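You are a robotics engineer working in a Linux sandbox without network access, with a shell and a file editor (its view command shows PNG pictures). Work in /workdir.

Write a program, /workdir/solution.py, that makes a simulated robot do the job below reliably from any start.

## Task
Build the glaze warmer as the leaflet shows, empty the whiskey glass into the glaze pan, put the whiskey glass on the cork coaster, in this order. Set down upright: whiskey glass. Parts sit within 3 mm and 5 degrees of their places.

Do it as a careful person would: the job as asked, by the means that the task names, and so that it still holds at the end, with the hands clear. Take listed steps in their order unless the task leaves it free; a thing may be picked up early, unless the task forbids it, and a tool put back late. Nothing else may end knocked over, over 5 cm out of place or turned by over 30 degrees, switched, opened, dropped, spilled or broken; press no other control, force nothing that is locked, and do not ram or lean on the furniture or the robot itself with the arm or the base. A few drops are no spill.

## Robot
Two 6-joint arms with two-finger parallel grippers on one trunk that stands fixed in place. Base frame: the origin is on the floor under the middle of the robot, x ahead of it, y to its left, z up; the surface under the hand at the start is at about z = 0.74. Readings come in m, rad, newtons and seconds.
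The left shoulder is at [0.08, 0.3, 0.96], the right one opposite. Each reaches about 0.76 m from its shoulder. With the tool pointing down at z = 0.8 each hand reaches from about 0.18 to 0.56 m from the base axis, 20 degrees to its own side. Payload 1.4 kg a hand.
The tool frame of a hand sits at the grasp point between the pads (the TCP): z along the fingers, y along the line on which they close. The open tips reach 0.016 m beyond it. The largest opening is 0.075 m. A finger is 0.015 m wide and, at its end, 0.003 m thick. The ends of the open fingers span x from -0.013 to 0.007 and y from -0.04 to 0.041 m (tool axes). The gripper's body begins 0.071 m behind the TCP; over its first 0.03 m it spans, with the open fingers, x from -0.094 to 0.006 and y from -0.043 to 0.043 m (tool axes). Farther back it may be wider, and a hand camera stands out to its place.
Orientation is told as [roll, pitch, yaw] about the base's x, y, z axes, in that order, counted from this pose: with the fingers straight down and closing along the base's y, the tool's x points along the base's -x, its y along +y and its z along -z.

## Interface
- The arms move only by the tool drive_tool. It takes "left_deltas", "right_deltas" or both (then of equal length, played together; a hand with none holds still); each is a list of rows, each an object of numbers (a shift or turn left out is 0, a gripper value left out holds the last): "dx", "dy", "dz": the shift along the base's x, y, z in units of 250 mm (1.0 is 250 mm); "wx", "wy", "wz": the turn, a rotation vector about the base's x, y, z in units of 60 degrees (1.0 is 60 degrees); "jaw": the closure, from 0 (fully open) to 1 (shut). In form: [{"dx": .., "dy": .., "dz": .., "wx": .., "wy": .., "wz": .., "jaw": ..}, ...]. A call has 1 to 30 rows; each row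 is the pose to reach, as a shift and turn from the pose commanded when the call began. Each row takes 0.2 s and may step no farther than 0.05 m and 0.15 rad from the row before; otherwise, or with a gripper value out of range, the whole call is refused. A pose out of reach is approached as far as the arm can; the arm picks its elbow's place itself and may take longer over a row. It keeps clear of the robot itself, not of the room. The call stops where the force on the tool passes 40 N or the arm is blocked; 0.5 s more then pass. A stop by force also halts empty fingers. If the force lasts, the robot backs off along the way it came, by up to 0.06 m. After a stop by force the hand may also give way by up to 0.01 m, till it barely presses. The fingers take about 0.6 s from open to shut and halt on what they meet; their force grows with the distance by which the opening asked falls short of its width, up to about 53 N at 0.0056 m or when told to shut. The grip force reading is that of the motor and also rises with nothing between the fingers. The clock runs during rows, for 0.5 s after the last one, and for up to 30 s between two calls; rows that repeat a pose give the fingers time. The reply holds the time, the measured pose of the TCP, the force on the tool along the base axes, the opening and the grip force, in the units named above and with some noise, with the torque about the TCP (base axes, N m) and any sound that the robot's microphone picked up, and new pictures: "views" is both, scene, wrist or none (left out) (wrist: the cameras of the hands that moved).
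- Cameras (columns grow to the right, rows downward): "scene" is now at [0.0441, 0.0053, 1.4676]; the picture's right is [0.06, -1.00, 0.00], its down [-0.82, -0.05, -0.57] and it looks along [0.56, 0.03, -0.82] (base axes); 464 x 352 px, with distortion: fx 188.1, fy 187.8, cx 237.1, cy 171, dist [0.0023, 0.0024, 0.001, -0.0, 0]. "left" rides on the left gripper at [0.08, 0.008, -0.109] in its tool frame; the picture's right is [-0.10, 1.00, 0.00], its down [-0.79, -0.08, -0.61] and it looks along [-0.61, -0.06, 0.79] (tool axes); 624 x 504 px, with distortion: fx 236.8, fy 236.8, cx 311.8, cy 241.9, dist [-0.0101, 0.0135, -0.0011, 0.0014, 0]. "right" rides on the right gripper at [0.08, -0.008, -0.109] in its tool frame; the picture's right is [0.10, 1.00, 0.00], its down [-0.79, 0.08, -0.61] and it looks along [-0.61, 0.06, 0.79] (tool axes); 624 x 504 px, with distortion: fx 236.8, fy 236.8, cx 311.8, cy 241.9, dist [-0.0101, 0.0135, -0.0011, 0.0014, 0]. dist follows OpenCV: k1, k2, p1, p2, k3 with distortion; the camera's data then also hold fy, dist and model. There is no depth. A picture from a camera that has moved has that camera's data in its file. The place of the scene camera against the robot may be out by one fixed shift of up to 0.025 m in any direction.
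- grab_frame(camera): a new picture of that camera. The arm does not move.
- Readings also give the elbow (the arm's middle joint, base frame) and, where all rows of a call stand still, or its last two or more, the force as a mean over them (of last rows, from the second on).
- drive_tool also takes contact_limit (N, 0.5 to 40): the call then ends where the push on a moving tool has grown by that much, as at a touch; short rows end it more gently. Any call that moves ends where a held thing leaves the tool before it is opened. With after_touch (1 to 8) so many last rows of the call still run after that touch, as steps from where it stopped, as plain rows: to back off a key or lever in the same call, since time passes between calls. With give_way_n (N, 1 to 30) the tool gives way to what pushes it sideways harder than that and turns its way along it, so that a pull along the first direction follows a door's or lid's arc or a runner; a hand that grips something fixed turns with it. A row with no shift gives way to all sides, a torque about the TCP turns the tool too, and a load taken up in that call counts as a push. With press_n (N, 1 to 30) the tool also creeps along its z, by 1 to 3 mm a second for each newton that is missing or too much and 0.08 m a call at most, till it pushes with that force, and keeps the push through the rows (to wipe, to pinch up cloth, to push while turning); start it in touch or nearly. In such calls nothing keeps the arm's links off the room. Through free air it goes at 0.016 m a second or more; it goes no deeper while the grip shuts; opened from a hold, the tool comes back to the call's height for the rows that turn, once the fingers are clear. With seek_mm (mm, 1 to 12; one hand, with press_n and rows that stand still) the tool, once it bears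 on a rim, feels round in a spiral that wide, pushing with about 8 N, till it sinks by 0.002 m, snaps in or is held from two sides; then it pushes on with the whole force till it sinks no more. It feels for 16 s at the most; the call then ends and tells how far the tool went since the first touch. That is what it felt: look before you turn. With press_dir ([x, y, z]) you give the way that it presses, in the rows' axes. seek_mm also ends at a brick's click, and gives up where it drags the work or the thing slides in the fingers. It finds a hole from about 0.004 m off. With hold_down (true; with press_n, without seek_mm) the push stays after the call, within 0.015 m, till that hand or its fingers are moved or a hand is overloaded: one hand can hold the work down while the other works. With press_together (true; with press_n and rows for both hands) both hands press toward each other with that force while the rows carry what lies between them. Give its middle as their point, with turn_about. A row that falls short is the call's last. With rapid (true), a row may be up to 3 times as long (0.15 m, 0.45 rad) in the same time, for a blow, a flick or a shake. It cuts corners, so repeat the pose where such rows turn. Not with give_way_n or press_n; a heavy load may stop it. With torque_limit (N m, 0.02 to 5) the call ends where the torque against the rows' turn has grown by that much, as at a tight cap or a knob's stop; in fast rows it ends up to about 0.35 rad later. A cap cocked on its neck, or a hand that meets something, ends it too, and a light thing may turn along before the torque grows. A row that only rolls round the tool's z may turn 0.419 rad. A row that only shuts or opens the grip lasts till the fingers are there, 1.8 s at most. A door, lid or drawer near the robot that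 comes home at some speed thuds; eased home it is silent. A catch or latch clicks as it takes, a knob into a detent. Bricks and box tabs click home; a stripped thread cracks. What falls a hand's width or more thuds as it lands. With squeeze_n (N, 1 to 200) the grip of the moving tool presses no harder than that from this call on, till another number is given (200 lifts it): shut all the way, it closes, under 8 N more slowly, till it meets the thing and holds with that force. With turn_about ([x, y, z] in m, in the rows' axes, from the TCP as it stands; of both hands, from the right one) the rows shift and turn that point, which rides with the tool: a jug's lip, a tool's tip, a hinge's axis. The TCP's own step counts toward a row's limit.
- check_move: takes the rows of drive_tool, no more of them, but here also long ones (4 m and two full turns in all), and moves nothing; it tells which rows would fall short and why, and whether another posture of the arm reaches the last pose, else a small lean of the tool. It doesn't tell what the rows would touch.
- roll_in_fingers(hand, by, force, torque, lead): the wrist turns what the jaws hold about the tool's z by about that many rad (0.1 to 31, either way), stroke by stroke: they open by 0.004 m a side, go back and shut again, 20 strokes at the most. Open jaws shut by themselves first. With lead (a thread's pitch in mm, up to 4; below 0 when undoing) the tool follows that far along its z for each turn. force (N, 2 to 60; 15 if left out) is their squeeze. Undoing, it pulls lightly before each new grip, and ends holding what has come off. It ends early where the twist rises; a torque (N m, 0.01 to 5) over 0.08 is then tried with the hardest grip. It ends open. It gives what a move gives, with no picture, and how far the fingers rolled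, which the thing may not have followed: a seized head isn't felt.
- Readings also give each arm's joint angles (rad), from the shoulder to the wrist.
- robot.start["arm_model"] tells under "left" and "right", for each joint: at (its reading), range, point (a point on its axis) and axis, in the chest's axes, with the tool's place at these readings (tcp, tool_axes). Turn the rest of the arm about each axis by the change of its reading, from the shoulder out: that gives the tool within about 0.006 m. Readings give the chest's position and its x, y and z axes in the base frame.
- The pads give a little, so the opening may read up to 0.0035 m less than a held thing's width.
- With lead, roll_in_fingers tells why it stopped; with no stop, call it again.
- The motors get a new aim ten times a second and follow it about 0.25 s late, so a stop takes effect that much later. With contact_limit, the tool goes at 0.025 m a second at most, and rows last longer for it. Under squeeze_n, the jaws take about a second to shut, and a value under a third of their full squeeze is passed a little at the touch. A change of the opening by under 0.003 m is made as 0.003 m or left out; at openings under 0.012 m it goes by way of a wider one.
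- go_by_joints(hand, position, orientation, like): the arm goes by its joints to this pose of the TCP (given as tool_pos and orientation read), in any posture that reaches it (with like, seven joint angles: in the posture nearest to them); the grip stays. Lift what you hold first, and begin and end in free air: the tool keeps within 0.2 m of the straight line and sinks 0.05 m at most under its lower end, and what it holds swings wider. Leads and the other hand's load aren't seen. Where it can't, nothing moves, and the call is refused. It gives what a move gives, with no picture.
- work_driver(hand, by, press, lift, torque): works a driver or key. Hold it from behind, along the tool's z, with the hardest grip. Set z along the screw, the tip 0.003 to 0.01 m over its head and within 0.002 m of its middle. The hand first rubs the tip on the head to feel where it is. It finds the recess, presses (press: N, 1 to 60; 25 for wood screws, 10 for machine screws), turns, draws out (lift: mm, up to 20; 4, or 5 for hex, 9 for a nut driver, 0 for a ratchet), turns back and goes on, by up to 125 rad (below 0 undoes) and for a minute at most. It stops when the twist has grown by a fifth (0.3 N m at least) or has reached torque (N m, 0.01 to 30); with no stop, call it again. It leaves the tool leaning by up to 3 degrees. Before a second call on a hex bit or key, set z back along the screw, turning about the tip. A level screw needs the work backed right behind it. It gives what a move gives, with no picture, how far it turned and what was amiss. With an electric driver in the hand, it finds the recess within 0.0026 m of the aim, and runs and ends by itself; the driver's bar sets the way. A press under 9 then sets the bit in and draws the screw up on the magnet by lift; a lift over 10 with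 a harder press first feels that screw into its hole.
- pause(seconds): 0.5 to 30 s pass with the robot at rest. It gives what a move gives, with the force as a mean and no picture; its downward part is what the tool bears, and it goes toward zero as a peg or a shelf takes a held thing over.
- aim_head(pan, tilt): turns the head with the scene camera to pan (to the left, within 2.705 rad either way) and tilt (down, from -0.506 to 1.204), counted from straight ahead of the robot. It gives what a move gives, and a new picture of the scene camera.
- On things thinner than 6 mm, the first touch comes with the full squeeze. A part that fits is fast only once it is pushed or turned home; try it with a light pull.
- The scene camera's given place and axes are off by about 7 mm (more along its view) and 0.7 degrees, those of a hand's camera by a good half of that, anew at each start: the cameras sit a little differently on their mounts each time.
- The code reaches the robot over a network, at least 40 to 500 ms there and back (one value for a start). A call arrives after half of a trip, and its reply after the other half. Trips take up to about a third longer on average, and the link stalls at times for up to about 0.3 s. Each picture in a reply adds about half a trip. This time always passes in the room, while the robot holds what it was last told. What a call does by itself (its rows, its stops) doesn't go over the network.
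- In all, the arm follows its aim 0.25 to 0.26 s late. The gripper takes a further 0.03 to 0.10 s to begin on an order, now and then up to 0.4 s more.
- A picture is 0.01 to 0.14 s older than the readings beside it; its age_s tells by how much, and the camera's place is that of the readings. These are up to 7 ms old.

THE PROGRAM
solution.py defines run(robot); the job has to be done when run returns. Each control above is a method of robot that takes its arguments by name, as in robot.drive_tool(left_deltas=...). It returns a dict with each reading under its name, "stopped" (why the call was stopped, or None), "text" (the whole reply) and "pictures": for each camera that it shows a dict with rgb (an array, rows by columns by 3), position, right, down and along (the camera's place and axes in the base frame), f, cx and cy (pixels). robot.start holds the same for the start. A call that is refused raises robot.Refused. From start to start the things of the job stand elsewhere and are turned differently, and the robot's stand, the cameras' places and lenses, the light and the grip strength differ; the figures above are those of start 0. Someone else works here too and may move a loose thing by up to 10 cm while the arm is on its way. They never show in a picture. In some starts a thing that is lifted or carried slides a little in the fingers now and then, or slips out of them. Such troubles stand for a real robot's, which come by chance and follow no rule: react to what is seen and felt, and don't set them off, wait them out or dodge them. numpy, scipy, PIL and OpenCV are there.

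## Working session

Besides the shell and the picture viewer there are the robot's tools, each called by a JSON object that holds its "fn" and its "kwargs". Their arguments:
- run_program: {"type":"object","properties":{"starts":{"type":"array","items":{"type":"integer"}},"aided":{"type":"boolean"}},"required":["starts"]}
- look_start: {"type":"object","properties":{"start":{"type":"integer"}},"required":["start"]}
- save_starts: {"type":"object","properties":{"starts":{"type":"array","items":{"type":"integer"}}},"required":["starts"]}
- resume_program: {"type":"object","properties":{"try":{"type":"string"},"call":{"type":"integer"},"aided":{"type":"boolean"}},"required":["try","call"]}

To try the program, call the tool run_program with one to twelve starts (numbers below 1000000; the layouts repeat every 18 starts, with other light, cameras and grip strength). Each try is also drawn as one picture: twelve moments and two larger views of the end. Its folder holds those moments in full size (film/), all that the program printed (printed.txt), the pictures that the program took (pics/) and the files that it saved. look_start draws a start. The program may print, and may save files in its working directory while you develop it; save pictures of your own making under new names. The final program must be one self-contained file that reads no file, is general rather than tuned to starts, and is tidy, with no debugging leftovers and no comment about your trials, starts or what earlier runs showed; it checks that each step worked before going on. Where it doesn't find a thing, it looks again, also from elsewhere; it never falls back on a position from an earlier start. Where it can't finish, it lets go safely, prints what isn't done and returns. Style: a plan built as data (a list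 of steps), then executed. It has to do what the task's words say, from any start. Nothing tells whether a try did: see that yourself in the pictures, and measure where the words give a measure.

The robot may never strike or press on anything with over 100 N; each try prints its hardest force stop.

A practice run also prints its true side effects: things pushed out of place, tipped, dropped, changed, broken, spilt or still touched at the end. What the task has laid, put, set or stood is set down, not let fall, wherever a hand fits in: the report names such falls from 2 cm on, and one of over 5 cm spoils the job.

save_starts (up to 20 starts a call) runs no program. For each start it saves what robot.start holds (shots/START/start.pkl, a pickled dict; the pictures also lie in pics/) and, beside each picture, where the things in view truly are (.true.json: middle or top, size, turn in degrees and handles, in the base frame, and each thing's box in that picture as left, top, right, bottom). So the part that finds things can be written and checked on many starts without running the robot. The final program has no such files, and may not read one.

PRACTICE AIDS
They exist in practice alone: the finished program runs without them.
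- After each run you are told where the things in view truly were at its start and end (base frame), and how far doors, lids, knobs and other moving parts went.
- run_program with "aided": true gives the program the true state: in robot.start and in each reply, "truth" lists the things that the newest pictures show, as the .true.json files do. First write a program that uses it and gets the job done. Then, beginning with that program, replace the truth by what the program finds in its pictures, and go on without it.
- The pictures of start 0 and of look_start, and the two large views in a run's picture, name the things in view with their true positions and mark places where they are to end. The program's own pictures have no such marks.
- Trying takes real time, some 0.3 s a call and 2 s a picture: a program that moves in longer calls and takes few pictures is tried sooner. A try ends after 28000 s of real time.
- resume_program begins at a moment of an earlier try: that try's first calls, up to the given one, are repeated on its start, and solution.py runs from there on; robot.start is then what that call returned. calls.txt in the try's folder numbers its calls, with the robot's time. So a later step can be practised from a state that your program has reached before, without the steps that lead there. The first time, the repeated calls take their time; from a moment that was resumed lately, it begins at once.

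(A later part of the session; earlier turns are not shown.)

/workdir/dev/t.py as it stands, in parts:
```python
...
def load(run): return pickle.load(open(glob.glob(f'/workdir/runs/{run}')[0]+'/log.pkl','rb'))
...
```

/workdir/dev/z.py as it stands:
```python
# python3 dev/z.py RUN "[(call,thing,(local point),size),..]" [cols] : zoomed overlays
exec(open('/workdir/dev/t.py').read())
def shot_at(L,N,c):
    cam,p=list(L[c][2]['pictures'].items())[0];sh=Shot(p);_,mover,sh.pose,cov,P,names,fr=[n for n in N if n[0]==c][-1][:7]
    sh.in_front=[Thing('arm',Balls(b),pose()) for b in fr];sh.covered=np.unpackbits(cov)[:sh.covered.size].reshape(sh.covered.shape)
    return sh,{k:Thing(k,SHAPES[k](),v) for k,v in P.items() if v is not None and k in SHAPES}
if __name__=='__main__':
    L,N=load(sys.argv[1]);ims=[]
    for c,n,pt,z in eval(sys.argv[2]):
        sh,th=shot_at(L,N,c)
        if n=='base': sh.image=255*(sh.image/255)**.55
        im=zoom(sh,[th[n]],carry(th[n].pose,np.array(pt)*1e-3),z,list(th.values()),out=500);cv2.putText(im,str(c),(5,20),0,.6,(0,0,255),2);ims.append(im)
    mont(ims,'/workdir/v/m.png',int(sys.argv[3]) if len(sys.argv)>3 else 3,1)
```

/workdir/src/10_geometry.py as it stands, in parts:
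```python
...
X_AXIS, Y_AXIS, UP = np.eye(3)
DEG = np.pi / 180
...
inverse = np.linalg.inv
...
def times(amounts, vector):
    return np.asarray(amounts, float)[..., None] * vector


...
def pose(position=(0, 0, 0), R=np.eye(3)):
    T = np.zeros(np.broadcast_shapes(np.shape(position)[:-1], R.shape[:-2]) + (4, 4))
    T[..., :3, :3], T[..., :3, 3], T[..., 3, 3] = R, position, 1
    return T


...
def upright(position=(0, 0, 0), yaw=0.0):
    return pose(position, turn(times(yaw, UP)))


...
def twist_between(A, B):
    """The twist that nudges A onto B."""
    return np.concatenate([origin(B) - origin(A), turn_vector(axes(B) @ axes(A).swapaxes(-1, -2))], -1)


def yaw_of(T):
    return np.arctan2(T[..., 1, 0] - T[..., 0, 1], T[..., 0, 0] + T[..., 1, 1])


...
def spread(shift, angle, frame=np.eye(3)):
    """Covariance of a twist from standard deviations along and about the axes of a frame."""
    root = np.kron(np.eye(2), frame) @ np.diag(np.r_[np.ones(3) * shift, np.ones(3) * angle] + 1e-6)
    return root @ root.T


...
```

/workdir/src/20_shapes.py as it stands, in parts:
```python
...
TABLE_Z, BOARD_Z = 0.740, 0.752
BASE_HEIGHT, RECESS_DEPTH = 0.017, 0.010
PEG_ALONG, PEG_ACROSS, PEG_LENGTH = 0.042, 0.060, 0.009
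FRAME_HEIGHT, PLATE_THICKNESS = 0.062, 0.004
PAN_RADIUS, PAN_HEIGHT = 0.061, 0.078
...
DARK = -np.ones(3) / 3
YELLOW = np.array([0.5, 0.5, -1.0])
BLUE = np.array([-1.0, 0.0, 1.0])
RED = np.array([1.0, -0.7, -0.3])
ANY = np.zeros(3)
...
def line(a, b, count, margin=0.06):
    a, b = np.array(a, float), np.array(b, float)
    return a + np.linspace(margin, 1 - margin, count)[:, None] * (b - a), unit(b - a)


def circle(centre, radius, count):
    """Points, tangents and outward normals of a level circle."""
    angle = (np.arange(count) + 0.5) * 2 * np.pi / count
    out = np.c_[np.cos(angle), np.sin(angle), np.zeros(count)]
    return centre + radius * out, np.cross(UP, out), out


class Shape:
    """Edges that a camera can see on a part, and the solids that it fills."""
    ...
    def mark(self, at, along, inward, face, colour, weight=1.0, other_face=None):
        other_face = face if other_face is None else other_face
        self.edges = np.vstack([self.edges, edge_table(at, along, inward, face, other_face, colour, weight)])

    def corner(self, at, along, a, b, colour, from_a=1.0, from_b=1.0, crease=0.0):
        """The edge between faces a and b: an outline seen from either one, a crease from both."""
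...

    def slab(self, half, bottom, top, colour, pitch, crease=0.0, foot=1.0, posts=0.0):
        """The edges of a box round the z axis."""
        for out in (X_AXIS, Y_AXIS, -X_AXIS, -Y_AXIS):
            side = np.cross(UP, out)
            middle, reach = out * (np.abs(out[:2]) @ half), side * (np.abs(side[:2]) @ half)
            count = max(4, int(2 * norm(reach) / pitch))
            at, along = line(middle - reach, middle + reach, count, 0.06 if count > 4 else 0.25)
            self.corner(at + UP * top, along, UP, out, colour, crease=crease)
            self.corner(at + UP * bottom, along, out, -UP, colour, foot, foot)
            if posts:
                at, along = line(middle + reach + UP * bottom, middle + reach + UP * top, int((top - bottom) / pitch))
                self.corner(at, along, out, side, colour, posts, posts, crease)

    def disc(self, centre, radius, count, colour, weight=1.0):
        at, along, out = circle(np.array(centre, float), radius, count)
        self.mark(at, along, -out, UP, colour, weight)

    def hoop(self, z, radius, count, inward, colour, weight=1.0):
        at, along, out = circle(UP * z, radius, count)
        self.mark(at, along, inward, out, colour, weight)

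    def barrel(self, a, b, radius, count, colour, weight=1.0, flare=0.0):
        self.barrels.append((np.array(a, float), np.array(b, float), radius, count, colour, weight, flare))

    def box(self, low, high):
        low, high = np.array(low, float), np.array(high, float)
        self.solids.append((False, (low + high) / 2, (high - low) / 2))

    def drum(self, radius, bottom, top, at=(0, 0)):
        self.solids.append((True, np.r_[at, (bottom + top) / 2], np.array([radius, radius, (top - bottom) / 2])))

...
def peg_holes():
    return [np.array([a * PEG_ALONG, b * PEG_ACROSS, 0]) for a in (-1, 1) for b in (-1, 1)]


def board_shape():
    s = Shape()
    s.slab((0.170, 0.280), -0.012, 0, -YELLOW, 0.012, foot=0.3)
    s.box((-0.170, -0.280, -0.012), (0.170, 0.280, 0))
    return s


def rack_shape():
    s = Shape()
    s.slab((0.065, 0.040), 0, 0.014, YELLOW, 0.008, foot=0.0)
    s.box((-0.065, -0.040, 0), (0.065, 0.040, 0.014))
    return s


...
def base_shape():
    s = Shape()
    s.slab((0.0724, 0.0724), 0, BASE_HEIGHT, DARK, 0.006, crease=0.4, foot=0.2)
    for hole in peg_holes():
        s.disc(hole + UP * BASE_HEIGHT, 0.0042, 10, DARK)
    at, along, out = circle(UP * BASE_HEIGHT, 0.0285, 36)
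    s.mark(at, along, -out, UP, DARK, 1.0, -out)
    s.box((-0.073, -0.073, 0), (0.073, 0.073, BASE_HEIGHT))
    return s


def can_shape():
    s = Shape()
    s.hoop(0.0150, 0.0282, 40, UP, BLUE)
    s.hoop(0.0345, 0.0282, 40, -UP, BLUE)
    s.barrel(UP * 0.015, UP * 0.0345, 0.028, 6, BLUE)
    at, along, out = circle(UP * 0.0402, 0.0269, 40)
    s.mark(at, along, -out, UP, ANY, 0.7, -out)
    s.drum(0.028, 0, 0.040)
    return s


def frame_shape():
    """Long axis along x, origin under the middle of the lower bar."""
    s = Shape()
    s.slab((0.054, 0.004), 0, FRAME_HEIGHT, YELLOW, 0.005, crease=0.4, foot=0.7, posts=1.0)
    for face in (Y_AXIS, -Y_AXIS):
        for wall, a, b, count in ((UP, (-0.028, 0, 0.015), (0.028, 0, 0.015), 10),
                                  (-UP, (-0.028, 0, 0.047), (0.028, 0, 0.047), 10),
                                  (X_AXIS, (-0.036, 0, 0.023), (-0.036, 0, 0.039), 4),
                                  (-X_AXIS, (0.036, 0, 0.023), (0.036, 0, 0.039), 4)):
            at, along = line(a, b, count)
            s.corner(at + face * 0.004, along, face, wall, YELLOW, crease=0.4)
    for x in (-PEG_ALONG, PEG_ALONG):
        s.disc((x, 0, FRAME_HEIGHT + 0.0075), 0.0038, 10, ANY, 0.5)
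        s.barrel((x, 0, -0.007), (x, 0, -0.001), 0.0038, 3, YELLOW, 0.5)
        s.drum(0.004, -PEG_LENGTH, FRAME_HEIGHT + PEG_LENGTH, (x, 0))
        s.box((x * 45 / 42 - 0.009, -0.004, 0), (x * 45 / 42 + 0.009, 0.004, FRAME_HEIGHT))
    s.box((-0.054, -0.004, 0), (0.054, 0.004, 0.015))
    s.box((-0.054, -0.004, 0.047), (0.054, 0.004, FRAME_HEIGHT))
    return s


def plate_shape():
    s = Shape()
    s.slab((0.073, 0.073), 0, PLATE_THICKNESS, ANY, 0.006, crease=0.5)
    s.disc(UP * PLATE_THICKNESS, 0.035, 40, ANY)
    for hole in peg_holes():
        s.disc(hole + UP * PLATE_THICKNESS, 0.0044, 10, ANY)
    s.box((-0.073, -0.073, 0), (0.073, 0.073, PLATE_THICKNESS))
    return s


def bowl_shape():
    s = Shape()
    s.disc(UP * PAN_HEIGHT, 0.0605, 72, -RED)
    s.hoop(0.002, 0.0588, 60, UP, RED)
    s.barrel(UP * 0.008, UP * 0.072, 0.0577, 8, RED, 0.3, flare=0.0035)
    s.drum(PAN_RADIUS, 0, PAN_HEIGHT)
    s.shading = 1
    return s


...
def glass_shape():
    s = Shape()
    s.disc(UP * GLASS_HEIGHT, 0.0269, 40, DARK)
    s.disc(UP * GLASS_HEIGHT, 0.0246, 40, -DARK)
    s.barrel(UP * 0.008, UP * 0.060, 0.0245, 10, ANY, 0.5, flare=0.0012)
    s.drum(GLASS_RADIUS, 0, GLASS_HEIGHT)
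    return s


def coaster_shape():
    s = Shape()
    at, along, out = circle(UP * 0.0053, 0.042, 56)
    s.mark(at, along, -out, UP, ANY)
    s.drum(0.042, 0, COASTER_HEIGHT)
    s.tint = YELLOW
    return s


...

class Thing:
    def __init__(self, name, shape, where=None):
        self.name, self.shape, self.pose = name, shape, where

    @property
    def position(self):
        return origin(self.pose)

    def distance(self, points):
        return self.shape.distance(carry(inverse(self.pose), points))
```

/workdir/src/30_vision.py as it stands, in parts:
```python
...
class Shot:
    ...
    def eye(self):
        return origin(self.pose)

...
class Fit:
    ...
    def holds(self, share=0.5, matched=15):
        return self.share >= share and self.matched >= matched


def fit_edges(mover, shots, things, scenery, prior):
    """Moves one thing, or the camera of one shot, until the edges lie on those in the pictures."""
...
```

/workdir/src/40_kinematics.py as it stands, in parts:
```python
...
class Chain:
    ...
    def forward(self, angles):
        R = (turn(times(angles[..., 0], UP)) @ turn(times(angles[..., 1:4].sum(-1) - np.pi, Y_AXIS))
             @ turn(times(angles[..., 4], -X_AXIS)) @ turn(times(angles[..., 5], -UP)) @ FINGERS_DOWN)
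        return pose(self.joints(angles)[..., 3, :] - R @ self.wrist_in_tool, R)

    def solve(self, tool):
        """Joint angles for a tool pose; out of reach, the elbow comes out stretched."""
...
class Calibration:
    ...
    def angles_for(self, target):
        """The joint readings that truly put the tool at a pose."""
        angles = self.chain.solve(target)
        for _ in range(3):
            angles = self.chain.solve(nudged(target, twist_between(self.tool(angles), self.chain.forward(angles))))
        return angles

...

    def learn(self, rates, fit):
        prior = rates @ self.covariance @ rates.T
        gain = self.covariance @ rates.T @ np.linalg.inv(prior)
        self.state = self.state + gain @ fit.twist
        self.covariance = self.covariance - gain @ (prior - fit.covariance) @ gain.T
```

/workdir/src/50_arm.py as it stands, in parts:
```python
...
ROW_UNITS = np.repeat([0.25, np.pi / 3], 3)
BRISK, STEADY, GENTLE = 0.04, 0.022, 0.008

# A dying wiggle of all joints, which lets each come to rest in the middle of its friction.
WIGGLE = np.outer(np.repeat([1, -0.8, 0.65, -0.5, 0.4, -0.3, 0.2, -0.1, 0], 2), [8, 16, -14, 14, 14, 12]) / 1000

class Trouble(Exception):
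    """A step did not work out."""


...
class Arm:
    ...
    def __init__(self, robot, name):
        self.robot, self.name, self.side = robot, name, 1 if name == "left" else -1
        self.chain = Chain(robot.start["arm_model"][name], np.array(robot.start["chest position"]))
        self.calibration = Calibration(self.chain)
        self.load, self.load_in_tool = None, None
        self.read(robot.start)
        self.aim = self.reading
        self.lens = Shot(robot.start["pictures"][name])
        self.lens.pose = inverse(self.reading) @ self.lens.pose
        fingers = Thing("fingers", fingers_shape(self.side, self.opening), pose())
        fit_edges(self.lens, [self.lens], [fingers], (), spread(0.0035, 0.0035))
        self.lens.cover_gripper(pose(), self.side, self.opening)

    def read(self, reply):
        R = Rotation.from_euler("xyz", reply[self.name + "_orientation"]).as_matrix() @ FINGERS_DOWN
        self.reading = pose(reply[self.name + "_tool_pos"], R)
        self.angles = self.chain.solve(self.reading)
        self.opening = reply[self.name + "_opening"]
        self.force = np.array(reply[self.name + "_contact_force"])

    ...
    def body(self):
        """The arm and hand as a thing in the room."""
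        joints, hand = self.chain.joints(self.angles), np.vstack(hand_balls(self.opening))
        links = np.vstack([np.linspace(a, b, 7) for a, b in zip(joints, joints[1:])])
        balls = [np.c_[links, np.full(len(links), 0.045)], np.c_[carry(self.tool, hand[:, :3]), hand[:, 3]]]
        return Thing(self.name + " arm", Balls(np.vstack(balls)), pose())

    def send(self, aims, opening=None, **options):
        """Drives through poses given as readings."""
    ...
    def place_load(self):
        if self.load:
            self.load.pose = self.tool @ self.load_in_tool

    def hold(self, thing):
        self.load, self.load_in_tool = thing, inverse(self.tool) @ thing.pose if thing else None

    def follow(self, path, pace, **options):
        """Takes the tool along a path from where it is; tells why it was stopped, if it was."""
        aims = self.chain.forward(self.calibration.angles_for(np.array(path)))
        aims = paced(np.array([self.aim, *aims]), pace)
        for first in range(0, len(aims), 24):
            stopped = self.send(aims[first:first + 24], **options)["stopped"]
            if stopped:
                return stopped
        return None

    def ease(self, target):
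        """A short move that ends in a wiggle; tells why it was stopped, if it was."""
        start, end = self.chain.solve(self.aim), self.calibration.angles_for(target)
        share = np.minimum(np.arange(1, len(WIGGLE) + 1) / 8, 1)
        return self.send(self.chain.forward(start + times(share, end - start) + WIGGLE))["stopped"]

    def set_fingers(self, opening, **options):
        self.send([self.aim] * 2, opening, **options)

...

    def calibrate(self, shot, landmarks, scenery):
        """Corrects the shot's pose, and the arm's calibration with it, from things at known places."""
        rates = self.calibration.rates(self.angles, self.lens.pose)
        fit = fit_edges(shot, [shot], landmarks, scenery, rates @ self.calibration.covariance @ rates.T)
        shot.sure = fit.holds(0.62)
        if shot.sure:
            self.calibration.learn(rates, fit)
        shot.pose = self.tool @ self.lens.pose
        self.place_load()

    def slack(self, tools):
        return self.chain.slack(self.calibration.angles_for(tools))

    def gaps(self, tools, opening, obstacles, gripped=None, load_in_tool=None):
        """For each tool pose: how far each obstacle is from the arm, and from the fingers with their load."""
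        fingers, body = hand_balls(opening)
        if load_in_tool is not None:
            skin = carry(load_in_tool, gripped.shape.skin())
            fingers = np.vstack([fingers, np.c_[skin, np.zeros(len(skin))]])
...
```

```bash
cd /workdir && cat dev/pour0.py dev/p1.py
```

```text
exec(open('/workdir/dev/t.py').read())
st=pickle.load(open('/workdir/shots/0/start.pkl','rb'))
C={h:Chain(st['arm_model'][h],np.array(st['chest position'])) for h in('left','right')}
th=np.arange(15,106,10)*DEG;u=np.linspace(0,1,len(th))
for s in (1,2,10,17,12,0,14):
  B=truth(s)['base'][:3,3]
  for h,c in C.items():
    out=[]
    for L in (50,55,60,65):
        az,daz,psi,p1=combinations(np.arange(0,360,10)*DEG,np.array([-30,0,30])*DEG,np.array([-60,-50,-40,40,50,60])*DEG,[1,.75,.5])
        azz=az[:,None]+daz[:,None]*u;ps=psi[:,None]*(1+(p1[:,None]-1)*u)
        inset=.035
        d=np.stack([np.cos(azz),np.sin(azz),0*azz],-1)
        lipz=.913+.012+np.minimum(.08*np.cos(th),inset/np.tan(th+1e-6)).clip(0)
        lip=np.r_[B[:2],0]-d*(.061-inset)+lipz[:,None]*UP
        G=pose(lip,turn(times(azz,UP))@turn(times(th,Y_AXIS)))@pose((-.026,0,-.025))@pose(R=tool_axes(ps,L*DEG))
        q=c.solve(G);sl=c.slack(q).min(1);i=sl.argmax()
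        out.append(f"L{L} p{psi[i]/DEG:+.0f}x{p1[i]} az{az[i]/DEG:.0f}{daz[i]/DEG:+.0f} {sl[i]:+.2f}")
    print(s,h,' | '.join(out))
print(q[i]/DEG)
exec(open('/workdir/dev/t.py').read());exec(open('/workdir/dev/fake.py').read())
def hl(T):
    z=T[:3,2];return f"h{np.arctan2(-T[0,1],T[1,1])/DEG:.0f}/l{np.arccos(-z[2])/DEG:.0f}"
arms=Lookout(Fake(0)).arms
for s in range(18):
    b=Bench();T=truth(s);b.lay_kit(T['board'])
    for n in FEET: b[n].pose=T[n]
    B=b['base'].pose;out=[];t=time.time()
    for n,goals in (('can',spun(B@pose(UP*.007),range(0,360,10))),('near frame',spun(B@pose((0,.06,.017)),(0,180))),('far frame',spun(B@pose((0,-.06,.017)),(0,180))),('plate',spun(B@pose(UP*.079),(0,180))),('pan',spun(B@pose(UP*.083),[135])),('glass',spun(b['coaster'].pose@pose(UP*.006),range(0,360,10)))):
        p=plan_transfer(arms,b.obstacles,b[n],goals)
        out.append(f"{n[:5]} {p.arm.name[0]} {p.cost:.1f} {hl(b[n].pose@p.grip)}>{hl(p.goal@p.grip).split('/')[0]}{' rim' if p.grips.width<.005 else ''}" if p else n+' NONE');b[n].pose=p.goal if p else goals[0]
    print(s,' | '.join(out),round(time.time()-t,1))
```

```bash
cd /workdir && export OMP_NUM_THREADS=1 OPENBLAS_NUM_THREADS=1 && cp -r src dev/src_v1 && python3 - <<'EOF'
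def sub(f,a,b,n=1):
    s=open(f).read(); assert a in s,(f,a); open(f,'w').write(s.replace(a,b,n))
def between(f,a,b,new):
    s=open(f).read(); i=s.index(a); j=s.index(b,i) if b else len(s); open(f,'w').write(s[:i]+new+s[j:])
F='src/20_shapes.py'
sub(F,'BASE_HEIGHT, RECESS_DEPTH = 0.017, 0.010','BASE_HEIGHT, RECESS_DEPTH = 0.017, 0.011')
sub(F,'s.slab((0.170, 0.280), -0.012, 0, -YELLOW, 0.012, foot=0.3)','s.slab((0.1697, 0.2798), -0.011, 0, -YELLOW, 0.012, foot=0.3)')
sub(F,'s.slab((0.065, 0.040), 0, 0.014, YELLOW, 0.008, foot=0.0)','s.slab((0.065, 0.040), 0, 0.0136, YELLOW, 0.008, foot=0.0)')
sub(F,'s.slab((0.0724, 0.0724), 0, BASE_HEIGHT, DARK, 0.006, crease=0.4, foot=0.2)','s.slab((0.0727, 0.0727), 0.0035, BASE_HEIGHT, DARK, 0.006, crease=0.4, foot=0.8)')
sub(F,'BASE_HEIGHT, 0.0042, 10, DARK)','BASE_HEIGHT, 0.0044, 10, DARK)')
sub(F,'circle(UP * BASE_HEIGHT, 0.0285, 36)','circle(UP * BASE_HEIGHT, 0.0288, 36)')
sub(F,'def slab(self, half, bottom, top, colour, pitch, crease=0.0, foot=1.0, posts=0.0):','def slab(self, half, bottom, top, colour, pitch, crease=0.0, foot=1.0):')
between(F,'            if posts:','\n    def disc','')
between(F,'def can_shape','def bowl_shape','''def can_shape():
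    s = Shape()
    s.hoop(0.0137, 0.0281, 40, UP, BLUE)
    s.hoop(0.0344, 0.0281, 40, -UP, BLUE)
    s.barrel(UP * 0.0137, UP * 0.0344, 0.0281, 6, BLUE)
    at, along, out = circle(UP * 0.0396, 0.0272, 40)
    s.mark(at, along, -out, UP, ANY, 0.7, -out)
    s.drum(0.028, 0, 0.040)
    return s


def frame_shape():
    """Long axis along x, origin under the middle of the lower bar."""
    s = Shape()
    lines = [(wall, (-half, 0, z), (half, 0, z), count) for wall, half, z, count in (
        (-UP, 0.037, 0.0005, 14), (UP, 0.028, 0.0148, 10), (-UP, 0.028, 0.0472, 10), (UP, 0.037, 0.0619, 14))]
    for side in (1, -1):
        lines += [(-side * X_AXIS, (side * 0.0362, 0, 0.023), (side * 0.0362, 0, 0.039), 4),
                  (side * X_AXIS, (side * 0.0539, 0, 0.002), (side * 0.0539, 0, 0.060), 12)]
        x = side * PEG_ALONG
        for z in (-0.007, FRAME_HEIGHT + 0.002):
            s.barrel((x, 0, z), (x, 0, z + 0.005), 0.0035, 3, YELLOW, 0.5)
        s.drum(0.004, -PEG_LENGTH, FRAME_HEIGHT + PEG_LENGTH, (x, 0))
        s.box((side * 0.045 - 0.009, -0.004, 0), (side * 0.045 + 0.009, 0.004, FRAME_HEIGHT))
    for face, (wall, a, b, count) in itertools.product((Y_AXIS, -Y_AXIS), lines):
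        at, along = line(a, b, count)
        s.corner(at + face * 0.004, along, face, wall, YELLOW, crease=0.4)
    s.box((-0.054, -0.004, 0), (0.054, 0.004, 0.015))
    s.box((-0.054, -0.004, 0.047), (0.054, 0.004, FRAME_HEIGHT))
    return s


def plate_shape():
    s = Shape()
    s.slab((0.0729, 0.0729), 0.0002, 0.0039, ANY, 0.006, crease=0.5)
    s.disc(UP * 0.0039, 0.0355, 40, ANY)
    at, along, out = circle(UP * 0.0002, 0.0355, 40)
    s.mark(at, along, -out, -out, ANY)
    for hole in peg_holes():
        s.disc(hole + UP * 0.0039, 0.0045, 10, ANY)
    s.box((-0.073, -0.073, 0), (0.073, 0.073, PLATE_THICKNESS))
    return s


''')
sub(F,'s.disc(UP * PAN_HEIGHT, 0.0605, 72, -RED)','s.disc(UP * 0.0782, 0.0604, 72, -RED)')
sub(F,'s.hoop(0.002, 0.0588, 60, UP, RED)','s.hoop(0.0024, 0.0587, 60, UP, RED)')
sub(F,'0.0577, 8, RED, 0.3, flare=0.0035','0.0582, 8, RED, 0.3, flare=0.0027')
sub(F,'0.0245, 10, ANY, 0.5, flare=0.0012','0.0252, 10, ANY, 0.5, flare=0.001')
sub(F,'circle(UP * 0.0053, 0.042, 56)','circle(UP * 0.0053, 0.0419, 56)')
between(F,'class Thing:','    @property','''class Thing:
    """A shape with a name and a pose; the pose is None while the thing's place is not known."""

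    def __init__(self, name, shape, where=None):
        self.name, self.shape, self.pose, self.last_pose = name, shape, where, None

    def lose(self):
        if self.pose is not None:
            self.pose, self.last_pose = None, self.pose

''')

F='src/50_arm.py'
between(F,'# A dying wiggle','\n\nclass Trouble','''STIFFNESS = np.array([80, 90, 80, 28, 28, 28])

# A dying wiggle of all joints, which lets each come to rest in the middle of its friction.
WIGGLE = np.outer(np.linspace(1, 0, 12) * (-1) ** np.arange(12), [10, 20, -18, 18, 18, 15]) / 1000
''')
sub(F,'BRISK, STEADY, GENTLE = 0.04, 0.022, 0.008\n\n','BRISK, STEADY, GENTLE = 0.04, 0.022, 0.008\n')
sub(F,'hand[:, 3]]]','hand[:, 3] + 0.004]]')
sub(F,'''        self.load, self.load_in_tool = None, None
''','''        self.load, self.load_in_tool, self.grips = None, None, None
''')
between(F,'    def hold(self','    def follow','''    def hold(self, thing):
        self.load, self.load_in_tool = thing, inverse(self.tool) @ thing.pose if thing else None

    def tool_for(self, load_pose):
        return load_pose @ inverse(self.load_in_tool)

''')
between(F,'    def ease(self','    def set_fingers','''    def ease(self, target, push=0.0):
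        """A short move that ends in a wiggle, pushing down by so many newtons more than before."""
        start, end = self.chain.solve(self.aim), self.calibration.angles_for(target)
        aim = self.chain.forward(end)
        rise = (self.chain.forward(end + 1e-5 * np.eye(6))[:, 2, 3] - aim[2, 3]) / 1e-5
        share = np.minimum(np.arange(1, len(WIGGLE) + 1) / 5, 1)
        reply = self.send(self.chain.forward(start + times(share, end - push * rise / STIFFNESS - start) + WIGGLE))
        self.aim = self.reading if reply["stopped"] else aim
        return reply["stopped"]

''')
between(F,'    def calibrate(self','    def slack','''    def calibrate(self, shot, landmarks, scenery):
        """Corrects the shot's pose, and the arm's calibration with it, from things at known places."""
        rates, tries = self.calibration.rates(self.angles, self.lens.pose), []
        for doubt in (0, 2.5):
            covariance = self.calibration.widened(doubt)
            fit = fit_edges(shot, [shot], landmarks, scenery, rates @ covariance @ rates.T)
            shot.pose = self.tool @ self.lens.pose
            tries.append((fit.share - 0.04 * doubt, fit, covariance))
            if fit.holds(0.78) or fit.in_view < 15:
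                break
        _, fit, covariance = max(tries, key=lambda t: t[0])
        shot.sure = fit.holds(0.65)
        if shot.sure:
            self.calibration.learn(rates, fit, covariance)
        shot.pose = self.tool @ self.lens.pose
        self.place_load()

''')
between('src/40_kinematics.py','    def learn(',None,'''    def widened(self, doubt):
        """The covariance with a larger doubt about the local remainder."""
        covariance = self.covariance.copy()
        covariance[self.LOCAL, self.LOCAL] += np.diag((doubt * self.LOCAL_SPREAD) ** 2)
        return covariance

    def learn(self, rates, fit, covariance):
        prior = rates @ covariance @ rates.T
        gain = covariance @ rates.T @ np.linalg.inv(prior)
        self.state = self.state + gain @ fit.twist
        self.covariance = covariance - gain @ (prior - fit.covariance) @ gain.T


''')
EOF
cat > dev/b8.py <<'EOF'
# own / witness / both fits of the held part in run 011 with the present shapes
exec(open('/workdir/dev/z.py').read().split("if __name__")[0])
L,N=load('011_start4');f=lambda t:'(%s | %s)'%(' '.join('%4.1f'%v for v in t[:3]*1e3),' '.join('%4.1f'%v for v in t[3:]/DEG))
for n,pairs in (('can',[(35,36),(53,54),(69,70)]),('far frame',[(97,98),(124,125),(137,138),(141,142)]),('near frame',[(166,167),(170,171),(174,175)]),('plate',[(198,199),(216,217),(223,224)])):
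    for pair in pairs:
        S=[];o=''
        for c in pair:
            sh,th=shot_at(L,N,c);sc=list(th.values());sh.in_front[0].shape.radii=sh.in_front[0].shape.radii+.004
            fit=fit_edges(sh,[sh],[th[k] for k in('board','rack','base')],sc,spread(.0015,.003));S.append(sh);o+=' cam %.2f'%fit.share
        t=th[n];pr=spread(.002,1*DEG);fb=fit_edges(t,S,[t],sc,pr);T=t.pose;o+=' both %.2f '%fb.share+f(twist_between(th['base'].pose@upright((0,0,0),yaw_of(T)*(n=='can')+np.pi*(n!='can')*(abs(yaw_of(T))>2)),T))
        for s in S: t.pose=T;fit=fit_edges(t,[s],[t],sc,pr);o+=' %.2f '%fit.share+f(fit.twist)
        print(n[:5],pair[0],o)
EOF
python3 dev/b8.py
```

```text
can 35  cam 0.89 cam 0.92 both 0.90 (-0.0 -1.0 22.3 | -0.6  0.5 -0.3) 0.93 (-0.3 -0.3  0.1 | -0.1  0.0  0.0) 0.86 (-0.0  0.2  0.1 | -0.1  0.0  0.0)
can 53  cam 0.81 cam 0.92 both 0.88 (-2.3 -1.3 22.4 | -0.5  0.7 -0.3) 0.91 (-0.2 -0.2  0.1 | -0.0  0.1 -0.0) 0.85 (-0.0  0.0  0.2 | -0.1  0.0  0.0)
can 69  cam 0.84 cam 0.91 both 0.88 ( 0.4  0.8  7.4 | -0.0 -0.1 -0.3) 0.94 (-0.2 -0.3 -0.0 | -0.2  0.1 -0.0) 0.80 ( 0.1  0.0  0.2 | -0.0  0.0 -0.0)
far f 97  cam 0.88 cam 0.92 both 0.63 (-1.0 59.8 32.5 | -0.0  0.3 -0.3) 0.73 (-0.0 -0.1  0.2 | -0.0  0.0 -0.1) 0.61 (-0.0  0.1  0.0 | -0.0  0.0  0.1)
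far f 124  cam 0.88 cam 0.93 both 0.63 (-2.1 60.5 33.1 |  0.1  0.4 -0.2) 0.73 (-0.0 -0.2  0.2 | -0.0  0.0 -0.2) 0.61 (-0.0  0.5  0.2 | -0.1  0.0  0.1)
far f 137  cam 0.79 cam 0.88 both 0.64 ( 0.4 59.6 18.1 | -0.2 -1.1  0.2) 0.89 (-0.3  0.1 -0.0 |  0.1 -0.1  0.1) 0.57 ( 0.1 -0.2  0.0 | -0.1 -0.1  0.1)
far f 141  cam 0.84 cam 0.87 both 0.72 ( 0.5 61.3 17.3 |  1.2 -1.0  0.7) 0.57 (-0.3 -0.2 -0.2 | -0.2 -0.0  0.1) 0.71 (-0.1 -0.0  0.1 | -0.2  0.3  0.1)
near  166  cam 0.86 cam 0.78 both 0.82 (-0.1 -60.2 32.2 |  0.0 -0.0 -0.1) 0.74 (-0.2 -0.2  0.0 |  0.1  0.0 -0.3) 0.81 ( 0.0  0.4  0.2 |  0.1 -0.2  0.3)
near  170  cam 0.75 cam 0.74 both 0.83 ( 0.2 -60.4 17.9 |  0.1  0.0 -0.1) 0.87 (-0.1 -0.1 -0.2 |  0.0  0.0 -0.2) 0.80 (-0.0  0.6  0.4 | -0.1 -0.2  0.2)
near  174  cam 0.82 cam 0.76 both 0.79 ( 0.4 -59.8 17.7 | -0.1 -0.2  0.4) 0.60 (-0.3 -0.2 -0.4 | -0.2  0.0 -0.1) 0.91 (-0.1 -0.2 -0.1 | -0.2  0.3  0.0)
plate 198  cam 0.92 cam 0.77 both 0.73 (-0.8  0.2 92.9 |  0.1  0.2  0.4) 0.78 ( 0.4 -0.4  0.2 |  0.0 -0.1 -0.3) 0.83 ( 0.1 -1.2 -1.3 | -0.1  0.5 -0.5)
plate 216  cam 0.88 cam 0.77 both 0.74 (-1.3 -0.2 94.2 |  0.1  0.3 -0.2) 0.76 ( 0.9  0.4 -0.0 |  0.1 -0.1 -0.0) 0.84 ( 0.1 -0.8 -1.0 | -0.0  0.5 -0.3)
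plate 223  cam 0.90 cam 0.80 both 0.82 ( 1.0  0.7 79.9 |  0.8 -0.1  0.2) 0.81 ( 0.1  0.2 -0.0 |  0.1  0.0 -0.0) 0.81 (-0.2 -0.2 -0.0 | -0.1  0.0 -0.2)
```

```bash
cd /workdir; cat build.sh; wc -l src/*.py dev/*.py; ls
```

```text
#!/bin/bash
cd /workdir; if [ -n "$1" ]; then cat src/*.py dev/rec.py "$@" > solution.py; else cat src/*.py > solution.py; fi; python3 -m py_compile solution.py
   115 src/10_geometry.py
   347 src/20_shapes.py
   248 src/30_vision.py
   114 src/40_kinematics.py
   199 src/50_arm.py
    94 src/60_bench.py
   120 src/70_looking.py
    83 src/75_grips.py
    43 src/80_handling.py
     5 dev/b1.py
     7 dev/b2.py
     7 dev/b3.py
     6 dev/b4.py
    20 dev/b5.py
     8 dev/b6.py
    24 dev/b7.py
    12 dev/b8.py
    55 dev/bundle.py
     8 dev/crop.py
    21 dev/e1.py
    24 dev/e2.py
    15 dev/e3.py
    17 dev/f1.py
    11 dev/f2.py
     4 dev/f3.py
    13 dev/fake.py
    18 dev/g1.py
    27 dev/g2.py
    70 dev/g3.py
    70 dev/g4.py
    64 dev/h1.py
    26 dev/k1.py
    12 dev/k2.py
    15 dev/lay.py
   100 dev/lib0.py
    20 dev/mont.py
    12 dev/p1.py
    20 dev/pour0.py
     9 dev/q1.py
    43 dev/rec.py
    49 dev/shapes_p.py
    12 dev/show.py
    40 dev/t.py
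    97 dev/vis0.py
    11 dev/x1.py
    28 dev/x2.py
    28 dev/x3.py
    35 dev/x4.py
    19 dev/x5.py
    16 dev/x6.py
    13 dev/z.py
  2474 total
__pycache__
build.sh
dev
pics
runs
shots
solution.py
src
start0
v
```

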